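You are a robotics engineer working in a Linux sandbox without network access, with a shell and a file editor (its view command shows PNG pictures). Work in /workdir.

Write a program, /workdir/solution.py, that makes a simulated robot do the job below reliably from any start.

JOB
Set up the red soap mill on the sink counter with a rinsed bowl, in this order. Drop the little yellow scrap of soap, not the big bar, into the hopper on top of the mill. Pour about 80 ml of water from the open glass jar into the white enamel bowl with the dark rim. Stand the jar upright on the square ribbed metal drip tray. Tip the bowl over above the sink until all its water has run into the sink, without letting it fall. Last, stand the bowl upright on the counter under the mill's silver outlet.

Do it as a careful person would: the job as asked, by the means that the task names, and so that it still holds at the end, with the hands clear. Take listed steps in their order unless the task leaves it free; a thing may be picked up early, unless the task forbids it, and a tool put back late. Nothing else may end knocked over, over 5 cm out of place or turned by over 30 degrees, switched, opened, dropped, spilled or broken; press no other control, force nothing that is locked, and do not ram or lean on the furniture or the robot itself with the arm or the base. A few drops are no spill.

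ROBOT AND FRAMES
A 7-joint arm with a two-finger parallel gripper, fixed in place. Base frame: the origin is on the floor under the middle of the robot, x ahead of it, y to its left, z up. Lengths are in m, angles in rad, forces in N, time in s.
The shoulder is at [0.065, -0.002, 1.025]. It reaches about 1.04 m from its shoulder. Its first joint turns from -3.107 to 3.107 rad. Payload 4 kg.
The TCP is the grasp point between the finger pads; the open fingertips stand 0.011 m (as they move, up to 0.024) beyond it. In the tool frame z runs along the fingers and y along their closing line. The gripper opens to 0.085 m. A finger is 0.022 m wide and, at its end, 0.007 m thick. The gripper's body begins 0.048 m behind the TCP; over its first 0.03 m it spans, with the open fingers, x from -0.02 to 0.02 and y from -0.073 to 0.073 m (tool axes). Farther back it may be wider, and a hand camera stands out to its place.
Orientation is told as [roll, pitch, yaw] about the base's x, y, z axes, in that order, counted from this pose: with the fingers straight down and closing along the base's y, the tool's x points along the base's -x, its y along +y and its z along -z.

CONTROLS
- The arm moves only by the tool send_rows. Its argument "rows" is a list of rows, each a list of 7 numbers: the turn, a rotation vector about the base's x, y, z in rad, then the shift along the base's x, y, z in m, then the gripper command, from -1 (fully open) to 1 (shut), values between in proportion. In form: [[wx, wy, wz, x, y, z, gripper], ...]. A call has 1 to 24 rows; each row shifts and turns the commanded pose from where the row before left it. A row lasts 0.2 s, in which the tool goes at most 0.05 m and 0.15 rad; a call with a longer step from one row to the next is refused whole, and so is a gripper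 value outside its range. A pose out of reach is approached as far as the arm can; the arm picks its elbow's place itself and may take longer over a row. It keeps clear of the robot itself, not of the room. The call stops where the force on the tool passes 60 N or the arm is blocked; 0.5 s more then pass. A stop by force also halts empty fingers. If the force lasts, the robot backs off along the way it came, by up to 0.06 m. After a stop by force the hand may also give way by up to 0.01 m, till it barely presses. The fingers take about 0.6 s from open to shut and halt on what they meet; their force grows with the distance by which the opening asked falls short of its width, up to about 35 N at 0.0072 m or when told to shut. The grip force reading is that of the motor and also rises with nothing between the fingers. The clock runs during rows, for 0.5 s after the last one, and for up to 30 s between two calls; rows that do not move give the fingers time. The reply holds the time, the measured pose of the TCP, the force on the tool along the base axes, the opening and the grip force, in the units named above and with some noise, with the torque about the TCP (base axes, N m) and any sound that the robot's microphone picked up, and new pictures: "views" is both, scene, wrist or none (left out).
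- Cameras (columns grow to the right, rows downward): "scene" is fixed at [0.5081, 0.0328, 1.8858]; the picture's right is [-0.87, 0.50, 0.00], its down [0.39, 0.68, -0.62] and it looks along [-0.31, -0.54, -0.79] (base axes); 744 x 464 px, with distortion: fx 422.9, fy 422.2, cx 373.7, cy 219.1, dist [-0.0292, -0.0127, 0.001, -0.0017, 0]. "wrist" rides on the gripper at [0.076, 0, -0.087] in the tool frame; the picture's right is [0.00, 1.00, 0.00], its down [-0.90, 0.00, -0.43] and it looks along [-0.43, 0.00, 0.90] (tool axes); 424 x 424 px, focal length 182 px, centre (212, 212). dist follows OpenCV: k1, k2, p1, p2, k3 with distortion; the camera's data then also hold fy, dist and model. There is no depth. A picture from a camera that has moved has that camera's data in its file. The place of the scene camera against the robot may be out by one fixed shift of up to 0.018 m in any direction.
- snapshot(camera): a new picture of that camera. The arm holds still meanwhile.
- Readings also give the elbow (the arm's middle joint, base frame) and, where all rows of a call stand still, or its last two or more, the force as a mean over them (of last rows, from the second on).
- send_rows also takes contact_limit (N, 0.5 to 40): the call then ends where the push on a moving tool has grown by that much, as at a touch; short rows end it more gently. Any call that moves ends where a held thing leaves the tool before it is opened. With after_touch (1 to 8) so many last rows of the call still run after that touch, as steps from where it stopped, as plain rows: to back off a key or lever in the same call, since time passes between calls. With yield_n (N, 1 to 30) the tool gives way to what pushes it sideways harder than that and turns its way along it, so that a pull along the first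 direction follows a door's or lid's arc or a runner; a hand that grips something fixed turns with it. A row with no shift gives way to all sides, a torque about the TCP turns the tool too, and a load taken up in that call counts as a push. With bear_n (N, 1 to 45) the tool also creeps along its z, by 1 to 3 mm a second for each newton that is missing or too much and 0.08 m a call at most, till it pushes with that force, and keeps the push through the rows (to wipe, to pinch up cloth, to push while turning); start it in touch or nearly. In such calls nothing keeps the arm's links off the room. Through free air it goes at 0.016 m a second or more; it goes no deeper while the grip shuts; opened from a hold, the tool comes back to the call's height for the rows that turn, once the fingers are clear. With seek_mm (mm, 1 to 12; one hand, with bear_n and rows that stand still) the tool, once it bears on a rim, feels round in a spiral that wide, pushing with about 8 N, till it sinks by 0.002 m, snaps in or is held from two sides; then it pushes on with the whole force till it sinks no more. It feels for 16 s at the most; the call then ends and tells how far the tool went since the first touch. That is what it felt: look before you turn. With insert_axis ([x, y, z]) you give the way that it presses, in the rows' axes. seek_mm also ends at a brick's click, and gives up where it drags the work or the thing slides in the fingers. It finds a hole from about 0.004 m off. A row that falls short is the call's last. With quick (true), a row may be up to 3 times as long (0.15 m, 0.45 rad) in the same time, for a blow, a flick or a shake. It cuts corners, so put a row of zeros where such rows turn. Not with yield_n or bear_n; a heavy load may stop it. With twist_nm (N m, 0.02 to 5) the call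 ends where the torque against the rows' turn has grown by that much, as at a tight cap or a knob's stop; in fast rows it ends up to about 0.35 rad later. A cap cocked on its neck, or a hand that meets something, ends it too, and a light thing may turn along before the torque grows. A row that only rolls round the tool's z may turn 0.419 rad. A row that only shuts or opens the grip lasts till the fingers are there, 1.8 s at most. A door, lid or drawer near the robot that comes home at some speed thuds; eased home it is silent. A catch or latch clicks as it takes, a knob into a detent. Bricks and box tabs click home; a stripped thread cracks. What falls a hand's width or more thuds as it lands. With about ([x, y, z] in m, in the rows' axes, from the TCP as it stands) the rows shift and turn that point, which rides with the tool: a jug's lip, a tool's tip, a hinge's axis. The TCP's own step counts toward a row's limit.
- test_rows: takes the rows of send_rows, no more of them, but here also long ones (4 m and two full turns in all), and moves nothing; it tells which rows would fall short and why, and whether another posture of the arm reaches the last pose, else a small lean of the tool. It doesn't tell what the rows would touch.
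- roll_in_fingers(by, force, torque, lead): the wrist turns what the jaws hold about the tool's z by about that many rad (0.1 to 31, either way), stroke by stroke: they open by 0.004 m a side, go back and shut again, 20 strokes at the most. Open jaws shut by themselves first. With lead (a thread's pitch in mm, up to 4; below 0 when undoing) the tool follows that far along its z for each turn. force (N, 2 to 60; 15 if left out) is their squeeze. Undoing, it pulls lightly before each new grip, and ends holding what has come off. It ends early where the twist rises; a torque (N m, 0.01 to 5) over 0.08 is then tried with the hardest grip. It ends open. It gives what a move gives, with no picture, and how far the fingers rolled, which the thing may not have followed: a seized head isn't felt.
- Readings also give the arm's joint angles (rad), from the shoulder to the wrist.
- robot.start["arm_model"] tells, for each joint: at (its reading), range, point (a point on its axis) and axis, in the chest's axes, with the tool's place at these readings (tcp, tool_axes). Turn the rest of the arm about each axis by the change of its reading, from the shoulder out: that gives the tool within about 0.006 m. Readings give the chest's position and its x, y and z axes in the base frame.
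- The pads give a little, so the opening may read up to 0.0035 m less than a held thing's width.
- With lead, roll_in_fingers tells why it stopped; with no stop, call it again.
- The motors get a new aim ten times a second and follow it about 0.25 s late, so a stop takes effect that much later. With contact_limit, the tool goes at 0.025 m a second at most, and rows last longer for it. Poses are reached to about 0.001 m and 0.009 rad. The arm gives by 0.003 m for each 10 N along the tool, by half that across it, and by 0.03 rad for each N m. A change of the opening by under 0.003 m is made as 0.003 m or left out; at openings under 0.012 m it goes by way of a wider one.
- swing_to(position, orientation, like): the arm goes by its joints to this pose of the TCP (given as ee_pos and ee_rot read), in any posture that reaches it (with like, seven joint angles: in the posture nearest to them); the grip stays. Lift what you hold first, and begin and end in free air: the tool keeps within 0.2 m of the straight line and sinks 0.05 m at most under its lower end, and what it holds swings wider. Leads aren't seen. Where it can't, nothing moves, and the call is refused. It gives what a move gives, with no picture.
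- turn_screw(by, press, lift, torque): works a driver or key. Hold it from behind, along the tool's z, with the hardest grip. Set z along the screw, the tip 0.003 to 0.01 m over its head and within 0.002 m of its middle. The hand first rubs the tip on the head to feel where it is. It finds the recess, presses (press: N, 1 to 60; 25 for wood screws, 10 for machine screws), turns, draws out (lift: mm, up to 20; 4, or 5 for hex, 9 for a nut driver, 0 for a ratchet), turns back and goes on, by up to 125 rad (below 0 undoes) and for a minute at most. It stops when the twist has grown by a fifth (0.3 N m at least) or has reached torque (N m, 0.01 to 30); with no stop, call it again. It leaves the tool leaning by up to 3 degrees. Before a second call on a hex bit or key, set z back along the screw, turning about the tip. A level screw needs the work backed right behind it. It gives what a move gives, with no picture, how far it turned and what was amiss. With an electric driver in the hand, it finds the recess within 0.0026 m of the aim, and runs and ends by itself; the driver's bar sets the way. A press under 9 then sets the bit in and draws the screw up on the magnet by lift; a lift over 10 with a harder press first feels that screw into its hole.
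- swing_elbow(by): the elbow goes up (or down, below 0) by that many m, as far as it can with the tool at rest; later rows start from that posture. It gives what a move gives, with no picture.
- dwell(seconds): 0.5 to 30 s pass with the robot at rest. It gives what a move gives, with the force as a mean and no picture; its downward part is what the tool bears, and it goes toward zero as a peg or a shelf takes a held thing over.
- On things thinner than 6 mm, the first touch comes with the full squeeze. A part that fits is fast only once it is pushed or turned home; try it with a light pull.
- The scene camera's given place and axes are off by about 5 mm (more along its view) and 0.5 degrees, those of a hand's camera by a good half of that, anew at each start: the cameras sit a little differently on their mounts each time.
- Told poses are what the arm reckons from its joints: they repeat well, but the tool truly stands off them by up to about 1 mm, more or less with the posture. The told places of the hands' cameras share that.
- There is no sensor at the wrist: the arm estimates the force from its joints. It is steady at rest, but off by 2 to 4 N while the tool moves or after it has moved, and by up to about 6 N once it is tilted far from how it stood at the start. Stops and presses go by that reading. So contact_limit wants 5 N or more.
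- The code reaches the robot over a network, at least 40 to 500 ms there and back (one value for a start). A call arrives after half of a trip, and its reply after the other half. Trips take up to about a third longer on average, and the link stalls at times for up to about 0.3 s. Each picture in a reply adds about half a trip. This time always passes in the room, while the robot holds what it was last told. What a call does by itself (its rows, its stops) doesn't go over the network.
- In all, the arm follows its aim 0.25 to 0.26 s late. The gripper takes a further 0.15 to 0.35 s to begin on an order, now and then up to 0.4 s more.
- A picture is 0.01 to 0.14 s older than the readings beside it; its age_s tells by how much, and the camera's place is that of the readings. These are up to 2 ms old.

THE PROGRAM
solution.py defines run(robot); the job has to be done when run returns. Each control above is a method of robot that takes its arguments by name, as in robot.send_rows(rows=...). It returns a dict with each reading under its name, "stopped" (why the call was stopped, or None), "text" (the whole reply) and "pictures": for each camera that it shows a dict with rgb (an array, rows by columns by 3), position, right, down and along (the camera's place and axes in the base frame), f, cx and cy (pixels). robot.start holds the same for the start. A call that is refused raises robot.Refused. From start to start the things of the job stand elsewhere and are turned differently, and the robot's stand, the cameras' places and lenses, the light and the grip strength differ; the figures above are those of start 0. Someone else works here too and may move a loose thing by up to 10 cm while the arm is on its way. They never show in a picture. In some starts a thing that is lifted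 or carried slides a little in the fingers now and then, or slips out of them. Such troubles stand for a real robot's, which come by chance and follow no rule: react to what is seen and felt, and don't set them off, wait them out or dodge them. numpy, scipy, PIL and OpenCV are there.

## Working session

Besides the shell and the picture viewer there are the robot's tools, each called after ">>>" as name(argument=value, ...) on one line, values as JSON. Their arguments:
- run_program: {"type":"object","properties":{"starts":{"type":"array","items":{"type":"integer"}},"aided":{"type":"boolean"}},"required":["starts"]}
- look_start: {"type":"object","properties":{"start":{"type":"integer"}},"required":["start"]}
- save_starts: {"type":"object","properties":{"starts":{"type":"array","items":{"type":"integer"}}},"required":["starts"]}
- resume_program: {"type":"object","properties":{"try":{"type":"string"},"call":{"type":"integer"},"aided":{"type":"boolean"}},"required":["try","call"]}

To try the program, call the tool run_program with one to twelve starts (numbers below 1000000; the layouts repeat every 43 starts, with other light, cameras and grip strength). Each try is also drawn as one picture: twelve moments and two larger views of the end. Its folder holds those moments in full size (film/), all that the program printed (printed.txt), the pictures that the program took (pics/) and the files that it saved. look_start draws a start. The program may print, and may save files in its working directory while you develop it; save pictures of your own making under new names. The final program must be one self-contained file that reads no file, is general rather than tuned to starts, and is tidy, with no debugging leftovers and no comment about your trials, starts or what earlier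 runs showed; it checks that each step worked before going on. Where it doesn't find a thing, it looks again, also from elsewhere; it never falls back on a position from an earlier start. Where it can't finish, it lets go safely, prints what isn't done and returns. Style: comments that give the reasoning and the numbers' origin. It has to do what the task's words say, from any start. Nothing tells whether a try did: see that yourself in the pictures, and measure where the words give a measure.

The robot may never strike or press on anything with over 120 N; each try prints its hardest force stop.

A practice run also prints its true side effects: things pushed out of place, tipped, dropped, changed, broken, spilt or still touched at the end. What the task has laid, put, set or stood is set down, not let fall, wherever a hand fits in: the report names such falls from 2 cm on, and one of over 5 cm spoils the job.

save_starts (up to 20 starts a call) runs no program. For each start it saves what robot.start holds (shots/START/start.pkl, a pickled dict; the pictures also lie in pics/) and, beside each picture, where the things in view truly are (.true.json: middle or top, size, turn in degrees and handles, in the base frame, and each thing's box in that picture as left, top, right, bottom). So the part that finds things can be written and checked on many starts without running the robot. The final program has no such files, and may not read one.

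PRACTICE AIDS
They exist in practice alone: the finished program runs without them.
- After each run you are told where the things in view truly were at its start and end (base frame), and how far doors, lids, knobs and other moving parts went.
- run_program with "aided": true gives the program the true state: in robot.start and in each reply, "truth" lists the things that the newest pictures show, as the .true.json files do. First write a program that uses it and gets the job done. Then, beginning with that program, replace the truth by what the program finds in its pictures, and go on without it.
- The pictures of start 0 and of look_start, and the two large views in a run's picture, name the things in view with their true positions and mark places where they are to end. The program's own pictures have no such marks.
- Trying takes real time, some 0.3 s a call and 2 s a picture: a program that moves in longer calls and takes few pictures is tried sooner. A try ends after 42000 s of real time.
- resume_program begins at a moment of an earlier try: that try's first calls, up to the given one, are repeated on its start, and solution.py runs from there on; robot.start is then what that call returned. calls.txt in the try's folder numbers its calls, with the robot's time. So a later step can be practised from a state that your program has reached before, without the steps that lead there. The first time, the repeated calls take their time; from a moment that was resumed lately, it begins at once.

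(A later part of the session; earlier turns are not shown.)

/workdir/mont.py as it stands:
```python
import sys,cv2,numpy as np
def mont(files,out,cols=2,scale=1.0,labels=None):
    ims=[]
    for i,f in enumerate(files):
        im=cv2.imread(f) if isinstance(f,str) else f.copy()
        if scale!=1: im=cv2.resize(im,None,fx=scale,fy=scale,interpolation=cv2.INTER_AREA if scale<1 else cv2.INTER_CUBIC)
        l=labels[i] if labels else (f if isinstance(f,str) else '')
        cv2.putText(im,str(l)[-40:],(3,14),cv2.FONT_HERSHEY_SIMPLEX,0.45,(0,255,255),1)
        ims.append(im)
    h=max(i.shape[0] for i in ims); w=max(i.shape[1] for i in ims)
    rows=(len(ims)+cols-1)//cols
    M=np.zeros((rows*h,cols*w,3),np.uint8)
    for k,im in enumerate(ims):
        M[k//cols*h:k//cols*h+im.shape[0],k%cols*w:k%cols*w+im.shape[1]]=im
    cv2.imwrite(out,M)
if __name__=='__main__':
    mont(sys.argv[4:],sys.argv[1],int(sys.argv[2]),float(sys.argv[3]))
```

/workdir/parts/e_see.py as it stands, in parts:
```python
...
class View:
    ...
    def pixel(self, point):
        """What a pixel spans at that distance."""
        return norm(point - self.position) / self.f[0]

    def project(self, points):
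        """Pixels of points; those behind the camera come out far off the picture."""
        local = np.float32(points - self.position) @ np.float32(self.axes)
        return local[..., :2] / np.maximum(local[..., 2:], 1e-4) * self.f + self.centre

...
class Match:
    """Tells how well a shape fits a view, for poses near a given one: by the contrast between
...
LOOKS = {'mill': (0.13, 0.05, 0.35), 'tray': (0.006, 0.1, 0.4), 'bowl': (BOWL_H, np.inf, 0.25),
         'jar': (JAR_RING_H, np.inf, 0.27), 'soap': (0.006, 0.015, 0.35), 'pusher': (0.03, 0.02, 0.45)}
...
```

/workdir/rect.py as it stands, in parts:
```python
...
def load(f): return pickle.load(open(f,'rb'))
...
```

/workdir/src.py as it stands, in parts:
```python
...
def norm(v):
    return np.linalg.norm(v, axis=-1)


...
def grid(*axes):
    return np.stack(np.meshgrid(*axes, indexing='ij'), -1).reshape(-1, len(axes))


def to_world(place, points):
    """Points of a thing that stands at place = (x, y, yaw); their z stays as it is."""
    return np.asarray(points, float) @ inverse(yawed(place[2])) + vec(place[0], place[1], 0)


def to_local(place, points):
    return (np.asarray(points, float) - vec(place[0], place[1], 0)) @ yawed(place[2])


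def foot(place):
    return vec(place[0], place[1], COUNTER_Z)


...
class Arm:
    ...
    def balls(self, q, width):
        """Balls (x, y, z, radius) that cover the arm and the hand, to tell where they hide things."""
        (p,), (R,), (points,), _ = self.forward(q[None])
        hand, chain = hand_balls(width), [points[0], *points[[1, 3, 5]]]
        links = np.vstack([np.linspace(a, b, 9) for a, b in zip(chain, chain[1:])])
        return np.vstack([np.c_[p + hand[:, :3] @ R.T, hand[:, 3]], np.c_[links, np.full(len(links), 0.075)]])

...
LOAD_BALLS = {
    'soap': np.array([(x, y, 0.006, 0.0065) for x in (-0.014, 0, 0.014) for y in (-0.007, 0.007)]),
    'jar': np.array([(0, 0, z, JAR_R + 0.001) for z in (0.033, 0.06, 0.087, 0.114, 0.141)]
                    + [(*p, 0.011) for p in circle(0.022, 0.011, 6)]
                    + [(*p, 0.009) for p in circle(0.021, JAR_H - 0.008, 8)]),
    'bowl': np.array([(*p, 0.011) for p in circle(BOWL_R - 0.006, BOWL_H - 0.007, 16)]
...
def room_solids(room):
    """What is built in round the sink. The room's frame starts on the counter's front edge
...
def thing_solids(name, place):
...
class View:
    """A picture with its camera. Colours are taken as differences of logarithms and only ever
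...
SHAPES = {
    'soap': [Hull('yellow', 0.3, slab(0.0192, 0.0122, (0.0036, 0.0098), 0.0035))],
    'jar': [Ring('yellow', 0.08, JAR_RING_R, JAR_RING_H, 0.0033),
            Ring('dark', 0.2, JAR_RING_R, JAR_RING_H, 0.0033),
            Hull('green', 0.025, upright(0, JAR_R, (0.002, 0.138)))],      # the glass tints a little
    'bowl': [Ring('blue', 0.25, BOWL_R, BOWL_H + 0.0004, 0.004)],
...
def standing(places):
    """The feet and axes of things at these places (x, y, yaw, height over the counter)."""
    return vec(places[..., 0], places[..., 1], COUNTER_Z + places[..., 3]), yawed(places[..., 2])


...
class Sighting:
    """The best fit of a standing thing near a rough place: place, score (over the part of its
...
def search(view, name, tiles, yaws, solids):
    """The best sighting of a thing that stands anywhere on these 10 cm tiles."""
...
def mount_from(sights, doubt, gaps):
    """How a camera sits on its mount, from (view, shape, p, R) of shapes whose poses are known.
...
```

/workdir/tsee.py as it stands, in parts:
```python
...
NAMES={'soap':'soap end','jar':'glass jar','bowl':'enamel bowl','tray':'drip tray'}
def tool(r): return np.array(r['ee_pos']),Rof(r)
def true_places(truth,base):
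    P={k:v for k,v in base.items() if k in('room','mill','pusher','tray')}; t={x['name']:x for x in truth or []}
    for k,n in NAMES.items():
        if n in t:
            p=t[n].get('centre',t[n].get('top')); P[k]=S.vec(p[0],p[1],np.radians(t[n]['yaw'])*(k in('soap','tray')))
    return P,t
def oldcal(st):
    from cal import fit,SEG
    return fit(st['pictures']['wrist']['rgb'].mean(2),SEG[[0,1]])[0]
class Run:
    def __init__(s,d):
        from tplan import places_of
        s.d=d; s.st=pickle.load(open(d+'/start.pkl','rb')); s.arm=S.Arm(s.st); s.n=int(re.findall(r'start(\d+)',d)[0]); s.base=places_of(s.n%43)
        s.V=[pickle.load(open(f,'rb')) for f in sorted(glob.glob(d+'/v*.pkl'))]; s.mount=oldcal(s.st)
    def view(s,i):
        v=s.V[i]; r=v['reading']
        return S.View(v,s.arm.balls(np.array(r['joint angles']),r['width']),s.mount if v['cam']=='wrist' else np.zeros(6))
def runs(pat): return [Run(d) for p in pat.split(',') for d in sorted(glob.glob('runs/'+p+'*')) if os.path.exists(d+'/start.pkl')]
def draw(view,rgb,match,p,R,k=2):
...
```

```bash
cd /workdir && export OMP_NUM_THREADS=1 OPENBLAS_NUM_THREADS=1 && python3 - <<'E'
s=open('tsee.py').read()
s=s.replace("s.mount=oldcal(s.st)","""s.mount=S.mount_from([(S.View(v,[]),S.SHAPES['pads'],*tool(r)) for v,r in [(s.st['pictures']['wrist'],s.st)]+[(v,v['reading']) for v in s.V[:4] if v['cam']=='wrist']],(0.0025,0.003),(6,3,1.5)); s.smount=None
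    def scene_mount(s):
        if s.smount is None:
            P,t=true_places(s.V[0]['truth']+s.V[1]['truth']+s.V[2]['truth'],s.base); s.smount=np.zeros(6); w=s.view(3)
            s.smount=S.mount_from([(w,S.SHAPES[n],*S.standing(np.r_[P[n],0])) for n in P],(0.012,0.008),(8,4,2,1.5))
        return s.smount""")
s=s.replace("""        return S.View(v,s.arm.balls(np.array(r['joint angles']),r['width']),s.mount if v['cam']=='wrist' else np.zeros(6))""",
"""        B=s.arm.balls(np.array(r['joint angles']),r['width'])
        if load and v['held']:
            p,R=tool(r); L=S.LOAD_BALLS[v['held']]; B=np.vstack([B,np.c_[p+(v['hold'][0]+L[:,:3]@v['hold'][1].T)@R.T,L[:,3]]])
        return S.View(v,B,s.mount if v['cam']=='wrist' else s.scene_mount())""").replace("def view(s,i):","def view(s,i,load=True):")
s=s.replace("def runs(pat): return [Run(d) for p in pat.split(',') for d in sorted(glob.glob('runs/'+p+'*')) if os.path.exists(d+'/start.pkl')]","def dirs(pat): return [d for p in pat.split(',') for d in sorted(glob.glob('runs/'+p+('' if 'start' in p else '*'))) if os.path.exists(d+'/start.pkl')]\ndef runs(pat): return [Run(d) for d in dirs(pat)]")
open('tsee.py','w').write(s)
E
cat > tsearch.py <<'E'
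from tsee import *
import sys
from multiprocessing import Pool
def one(d):
    R=Run(d); out=[]; P={}
    for i,v in enumerate(R.V):
        Q,t=true_places(v['truth'],R.base); P.update(Q)
        if i<3:
            for j in range(4): P={**true_places(R.V[j]['truth'],R.base)[0],**P}
        if 'check_hold' in v['who'] and 'pick' not in v['who']: continue
        w=R.view(i); stand={k:p for k,p in P.items() if k!=v['held'] and not(k=='soap' and not v['who'].startswith(('find','drop')) or k=='soap' and 'hopper' in v['who'])}
        for n in stand:
            if n=='room': continue
            if n in NAMES and NAMES[n] not in t and v['cam']=='wrist': continue
            solids=[s for k,p in stand.items() if k!=n for s in (S.room_solids(p) if k=='room' else S.thing_solids(k,p)) if s.name not in('counter','drawers')]
            base=0.004 if n=='jar' and S.norm(P['jar'][:2]-P['tray'][:2])<0.05 else 0
            s=S.Sighting(w,n,P[n]+[0.002,-0.002,0.03],solids,base); e=s.place-P[n]; row=dict(d=d,i=i,cam=v['cam'],n=n,shown=s.shown,score=s.score,px=s.error,err=S.norm(e[:2]),yaw=e[2],who=v['who'])
            if i%3==0 or i<4:
                tiles=S.to_world(P['room'],S.grid(np.arange(0.3,1,0.1),np.arange(0.05,0.5,0.1),[0]))+[0,0,P['room'][2]]
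                yaws=P['room'][2]+{'soap':np.radians([0,45,90,135])}.get(n,np.zeros(1)); t0=time.time()
                f=S.search(w,n,tiles,yaws,solids); row['t']=time.time()-t0
                if f: row.update(fs=f.score,fe=S.norm(f.place[:2]-P[n][:2]))
                far=tiles[np.abs(S.to_local(P['room'],tiles*[1,1,0])-S.to_local(P['room'],S.foot(P[n])))[:,:2].max(1)>0.065]
                g=S.search(w,n,far,yaws,solids)
                if g and S.norm(g.place[:2]-P[n][:2])>0.015: row.update(false=g.score,fp=g.place,fshown=g.shown)
            out.append(row)
    return out
if __name__=='__main__':
    with Pool(2) as p: rows=sum(p.map(one,dirs(sys.argv[1]),1),[])
    pickle.dump(rows,open('rows.pkl','wb'))
E
cat > trep.py <<'E'
import pickle,numpy as np
np.set_printoptions(precision=2,suppress=True,linewidth=170)
rows=pickle.load(open('rows.pkl','rb'))
for n in ('mill','tray','bowl','jar','soap','pusher'):
  for cam in ('wrist','scene'):
    A=[r for r in rows if r['n']==n and r['cam']==cam]; x=[r for r in A if r['shown']>0.6]
    sc=np.array([r['score'] for r in x]); er=np.array([r['err'] for r in x])*1000; f=np.array([r['false'] for r in A if 'false' in r]); y=[r for r in x if 'fs' in r]
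    print(n,cam,len(x),'score',np.percentile(sc,[0,2,10,50]),'err',np.percentile(er,[50,90,98,100]).round(1),'false',np.percentile(f,[50,90,98,100]),'missed %d/%d'%(sum(r['fe']>0.012 for r in y),len(y)),'t %.2f'%np.mean([r['t'] for r in y]))
    print('    worst',[(r['d'][9:].replace('start',''),r['i'],round(r['score'],2),round(r['err']*1000)) for r in sorted(x,key=lambda r:r['score'])[:3]+sorted(x,key=lambda r:-r['err'])[:2]],'F',[(r['d'][9:].replace('start',''),r['i']) for r in sorted([r for r in A if 'false' in r],key=lambda r:-r['false'])[:3]])
E
time python3 tsearch.py 010,011 && python3 trep.py
```

```text
mill wrist 92 score [0.53 0.58 0.64 0.75] err [1.7 3.6 5.7 9.6] false [0.09 0.27 0.42 0.47] missed 1/47 t 0.26
    worst [('6', 16, np.float64(0.53), 3), ('13', 12, np.float64(0.56), 2), ('6', 14, np.float64(0.58), 4), ('6', 30, np.float64(0.69), 10), ('13', 25, np.float64(0.68), 9)] F [('14', 0), ('13', 0), ('6', 0)]
mill scene 178 score [0.58 0.6  0.65 0.73] err [1.2 1.6 2.4 4.5] false [0.21 0.28 0.55 0.57] missed 0/91 t 0.31
    worst [('12', 10, np.float64(0.58), 2), ('12', 43, np.float64(0.58), 1), ('12', 41, np.float64(0.59), 1), ('23', 31, np.float64(0.68), 4), ('14', 3, np.float64(0.67), 3)] F [('4', 12), ('14', 12), ('13', 18)]
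tray wrist 80 score [0.35 0.41 0.54 0.75] err [ 2.7  6.  19.1 36.6] false [0.24 0.37 0.55 0.6 ] missed 5/39 t 0.13
    worst [('1', 12, np.float64(0.35), 5), ('10', 9, np.float64(0.39), 19), ('1', 6, np.float64(0.42), 37), ('1', 6, np.float64(0.42), 37), ('13', 8, np.float64(0.55), 19)] F [('1', 21), ('38', 42), ('2', 39)]
tray scene 132 score [0.5  0.54 0.63 0.73] err [ 1.2  2.5  3.  16.7] false [0.28 0.32 0.4  0.43] missed 1/67 t 0.13
    worst [('10', 12, np.float64(0.5), 2), ('10', 1, np.float64(0.5), 3), ('10', 15, np.float64(0.52), 2), ('10', 3, np.float64(0.55), 17), ('3', 49, np.float64(0.68), 3)] F [('10', 42), ('13', 39), ('7', 12)]
bowl wrist 105 score [0.02 0.03 0.19 0.69] err [ 1.3  3.2  7.2 35.1] false [0.06 0.12 0.14 0.69] missed 4/46 t 0.18
    worst [('38', 0, np.float64(0.02), 5), ('8', 7, np.float64(0.02), 35), ('11', 0, np.float64(0.03), 2), ('8', 7, np.float64(0.02), 35), ('8', 6, np.float64(0.04), 16)] F [('1', 12), ('1', 6), ('11', 9)]
bowl scene 121 score [0.08 0.11 0.14 0.37] err [0.8 1.4 2.3 2.8] false [0.04 0.09 0.1  0.1 ] missed 1/71 t 0.20
    worst [('7', 15, np.float64(0.08), 2), ('7', 12, np.float64(0.09), 2), ('7', 33, np.float64(0.11), 1), ('7', 48, np.float64(0.17), 3), ('7', 3, np.float64(0.14), 2)] F [('7', 15), ('7', 48), ('7', 24)]
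jar wrist 103 score [0.22 0.3  0.36 0.48] err [ 1.1  2.1  6.  16.9] false [0.14 0.2  0.27 0.35] missed 1/44 t 0.48
    worst [('38', 0, np.float64(0.22), 6), ('3', 2, np.float64(0.27), 1), ('6', 23, np.float64(0.3), 3), ('6', 52, np.float64(0.31), 17), ('6', 18, np.float64(0.42), 15)] F [('6', 18), ('12', 0), ('23', 0)]
jar scene 134 score [0.1  0.16 0.23 0.36] err [ 0.8  1.5 13.5 49.1] false [0.18 0.28 0.33 0.33] missed 7/74 t 0.51
    worst [('14', 15, np.float64(0.1), 49), ('7', 46, np.float64(0.15), 13), ('7', 33, np.float64(0.15), 14), ('14', 15, np.float64(0.1), 49), ('7', 35, np.float64(0.16), 14)] F [('4', 12), ('4', 3), ('4', 1)]
soap wrist 79 score [0.48 0.51 0.53 0.62] err [1.3 2.6 3.5 5.9] false [0.1  0.38 0.41 0.46] missed 0/38 t 0.23
    worst [('11', 0, np.float64(0.48), 1), ('3', 0, np.float64(0.51), 2), ('1', 2, np.float64(0.51), 1), ('1', 6, np.float64(0.62), 6), ('8', 0, np.float64(0.53), 4)] F [('8', 6), ('38', 9), ('10', 6)]
soap scene 45 score [0.54 0.54 0.56 0.58] err [0.6 1.5 1.9 2. ] false [0.34 0.41 0.44 0.44] missed 0/29 t 0.26
    worst [('8', 1, np.float64(0.54), 2), ('8', 3, np.float64(0.54), 2), ('2', 3, np.float64(0.56), 0), ('23', 3, np.float64(0.61), 2), ('23', 1, np.float64(0.63), 2)] F [('10', 3), ('10', 1), ('23', 9)]
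pusher wrist 143 score [0.03 0.32 0.69 0.79] err [ 1.9  3.6 12.4 76.8] false [0.23 0.37 0.52 0.73] missed 1/61 t 0.23
    worst [('11', 11, np.float64(0.03), 77), ('13', 17, np.float64(0.13), 45), ('6', 52, np.float64(0.22), 3), ('11', 11, np.float64(0.03), 77), ('13', 17, np.float64(0.13), 45)] F [('6', 27), ('7', 21), ('13', 27)]
pusher scene 101 score [0.62 0.63 0.66 0.7 ] err [1.  1.6 1.7 1.9] false [0.26 0.32 0.38 0.44] missed 0/55 t 0.23
    worst [('6', 12, np.float64(0.62), 2), ('6', 3, np.float64(0.62), 2), ('6', 15, np.float64(0.63), 2), ('6', 15, np.float64(0.63), 2), ('6', 57, np.float64(0.65), 2)] F [('4', 33), ('8', 33), ('23', 51)]
real	5m32.954s
user	10m45.199s
sys	0m1.398s
```

```bash
cd /workdir && export OMP_NUM_THREADS=1 OPENBLAS_NUM_THREADS=1
cat > tshow.py <<'E'
from tsee import *
import sys
ims=[];L=[]; C={}
for run,i,n in eval(sys.argv[1]):
    d=(dirs('01?_start%s'%run) if isinstance(run,int) else dirs(run))[-1]; R=C.setdefault(d,None) or Run(d); C[d]=R; P={}
    for j in list(range(3,-1,-1))+list(range(i+1)): P.update(true_places(R.V[j]['truth'],R.base)[0] if R.V[j]['truth'] else R.V[j]['places'])
    w=R.view(i); p,A=S.standing(np.r_[P[n],0]); m=S.Match(w,S.SHAPES[n],p,A,2); v=R.V[i]; rgb=v['rgb']
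    if 'dist' in v:
        K=np.array([[w.f[0],0,w.centre[0]],[0,w.f[1],w.centre[1]],[0,0,1]]); rgb=cv2.undistort(rgb,K,np.array(v['dist']))
    rgb=np.where(w.robot[...,None]>0,rgb*0.7+[50,0,0],rgb).astype(np.uint8)
    im=draw(w,rgb,m,p,A,3); c=w.project(p+S.LOOKS[n][0]*S.UP)*3; h=min(max(0.11/w.pixel(p+S.LOOKS[n][0]*S.UP),50),212)*3; c=np.clip(c,h,np.array(im.shape[1::-1])-h)
    ims.append(cv2.warpAffine(im,np.array([[200/h,0,200-c[0]*200/h],[0,200/h,200-c[1]*200/h]]),(400,400),flags=cv2.INTER_AREA)); L.append('%s/%d %s'%(run,i,n))
mont(ims,'v/a.png',5,1,L)
E
python3 tshow.py "[(38,0,'bowl'),(8,7,'bowl'),(11,0,'bowl'),(7,15,'bowl'),(1,12,'bowl'),(6,30,'mill'),(13,25,'mill'),(1,6,'tray'),(10,9,'tray'),(10,3,'tray'),(6,52,'jar'),(6,18,'jar'),(14,15,'jar'),(11,11,'pusher'),(13,17,'pusher')]"
```

```text
(no output)
```

View /workdir/v/a.png

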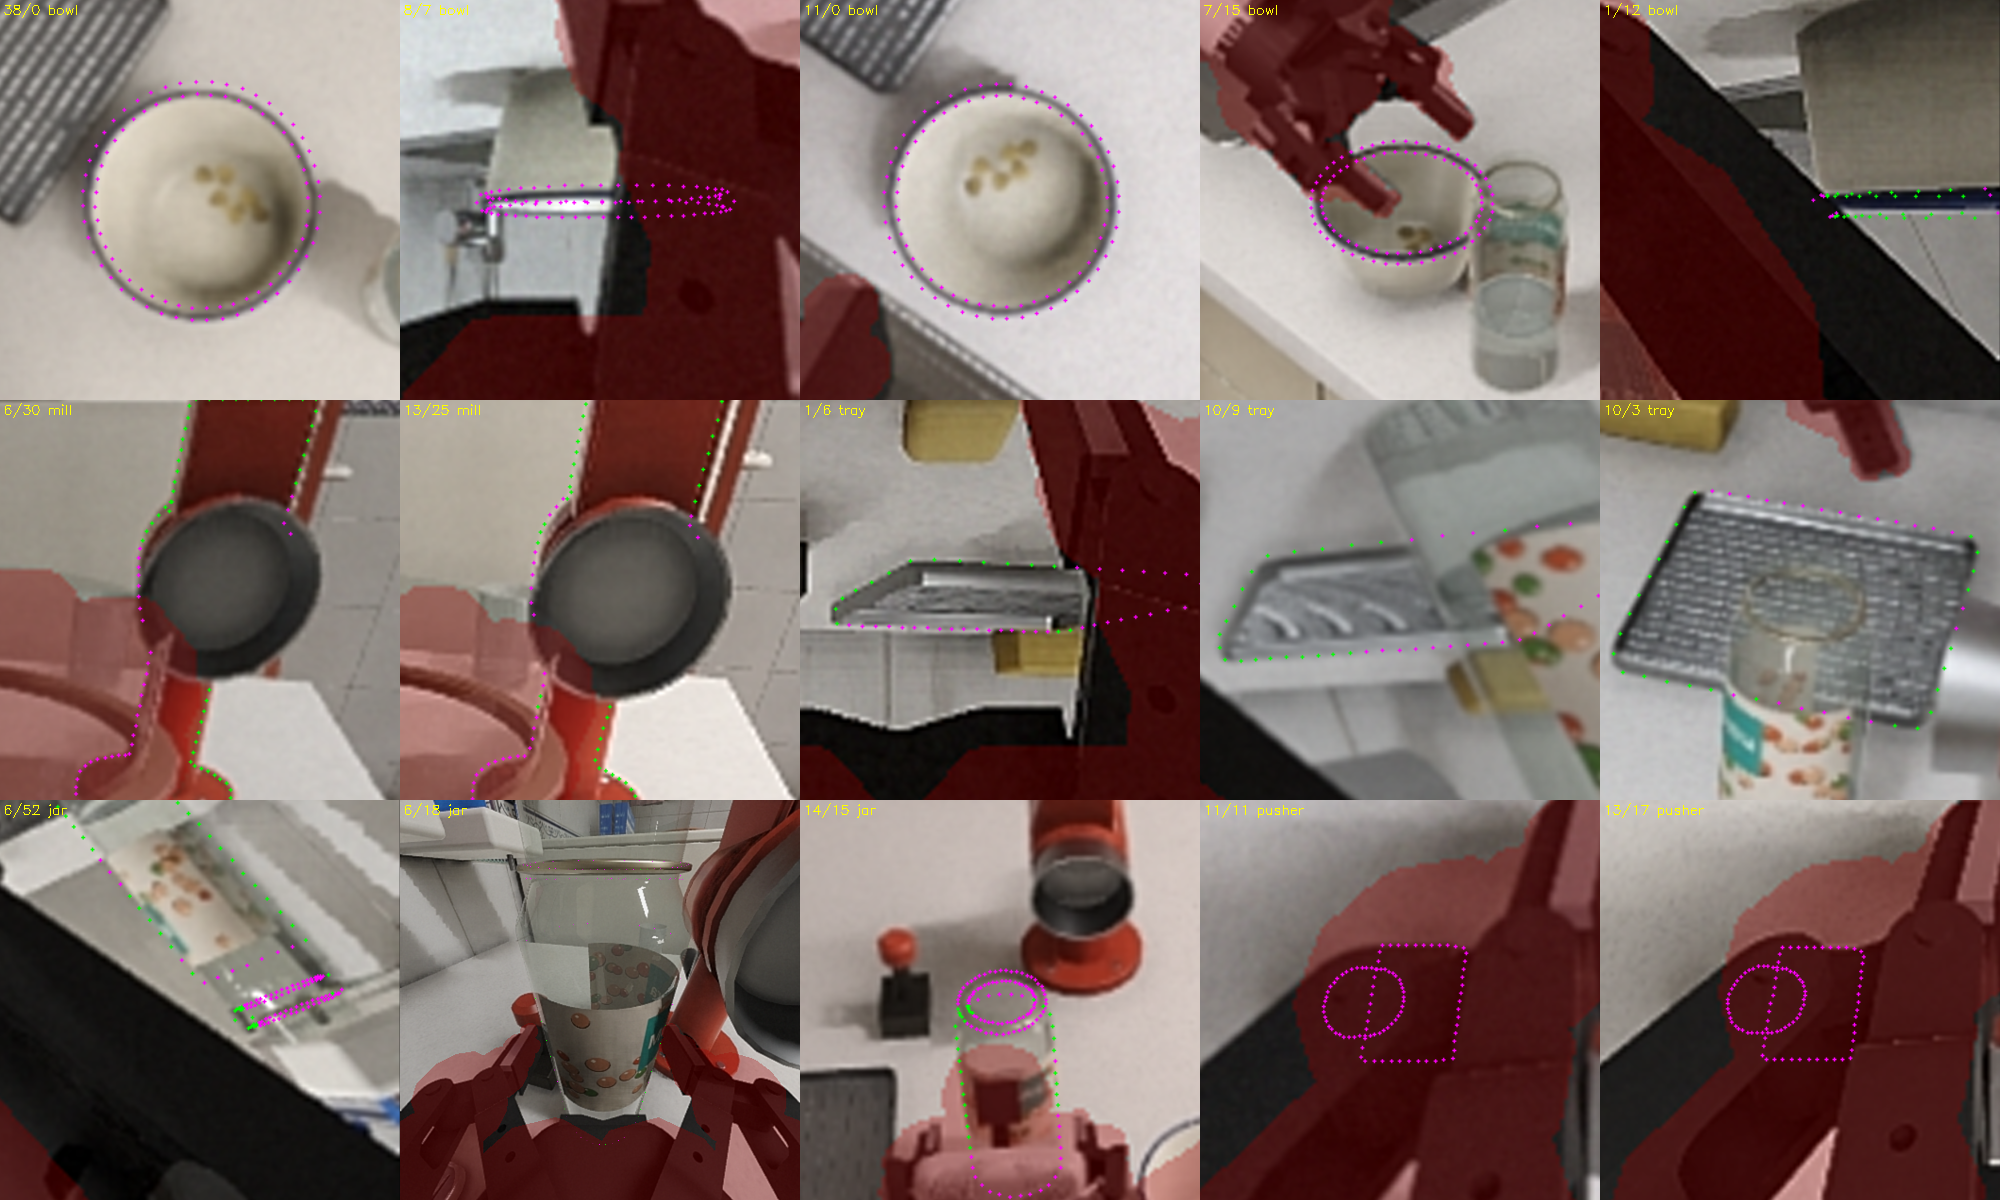

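```bash
cd /workdir && export OMP_NUM_THREADS=1 OPENBLAS_NUM_THREADS=1 && cat > tmask.py <<'E'
from tsee import *
R=runs('011_start8')[0]; ims=[];L=[]
for i in (0,6,9,20,36,40):
    w=R.view(i,False); im=np.uint8(255*(R.V[i]['rgb'][...,::-1]/255.)**0.5); im=np.ascontiguousarray(im)
    cv2.drawContours(im,cv2.findContours(w.robot,cv2.RETR_LIST,cv2.CHAIN_APPROX_NONE)[0],-1,(0,0,255),1); ims.append(im); L.append(R.V[i]['reading']['width'])
mont(ims,'v/a.png',3,1.2,L)
E
python3 tmask.py
```

```text
(no output)
```

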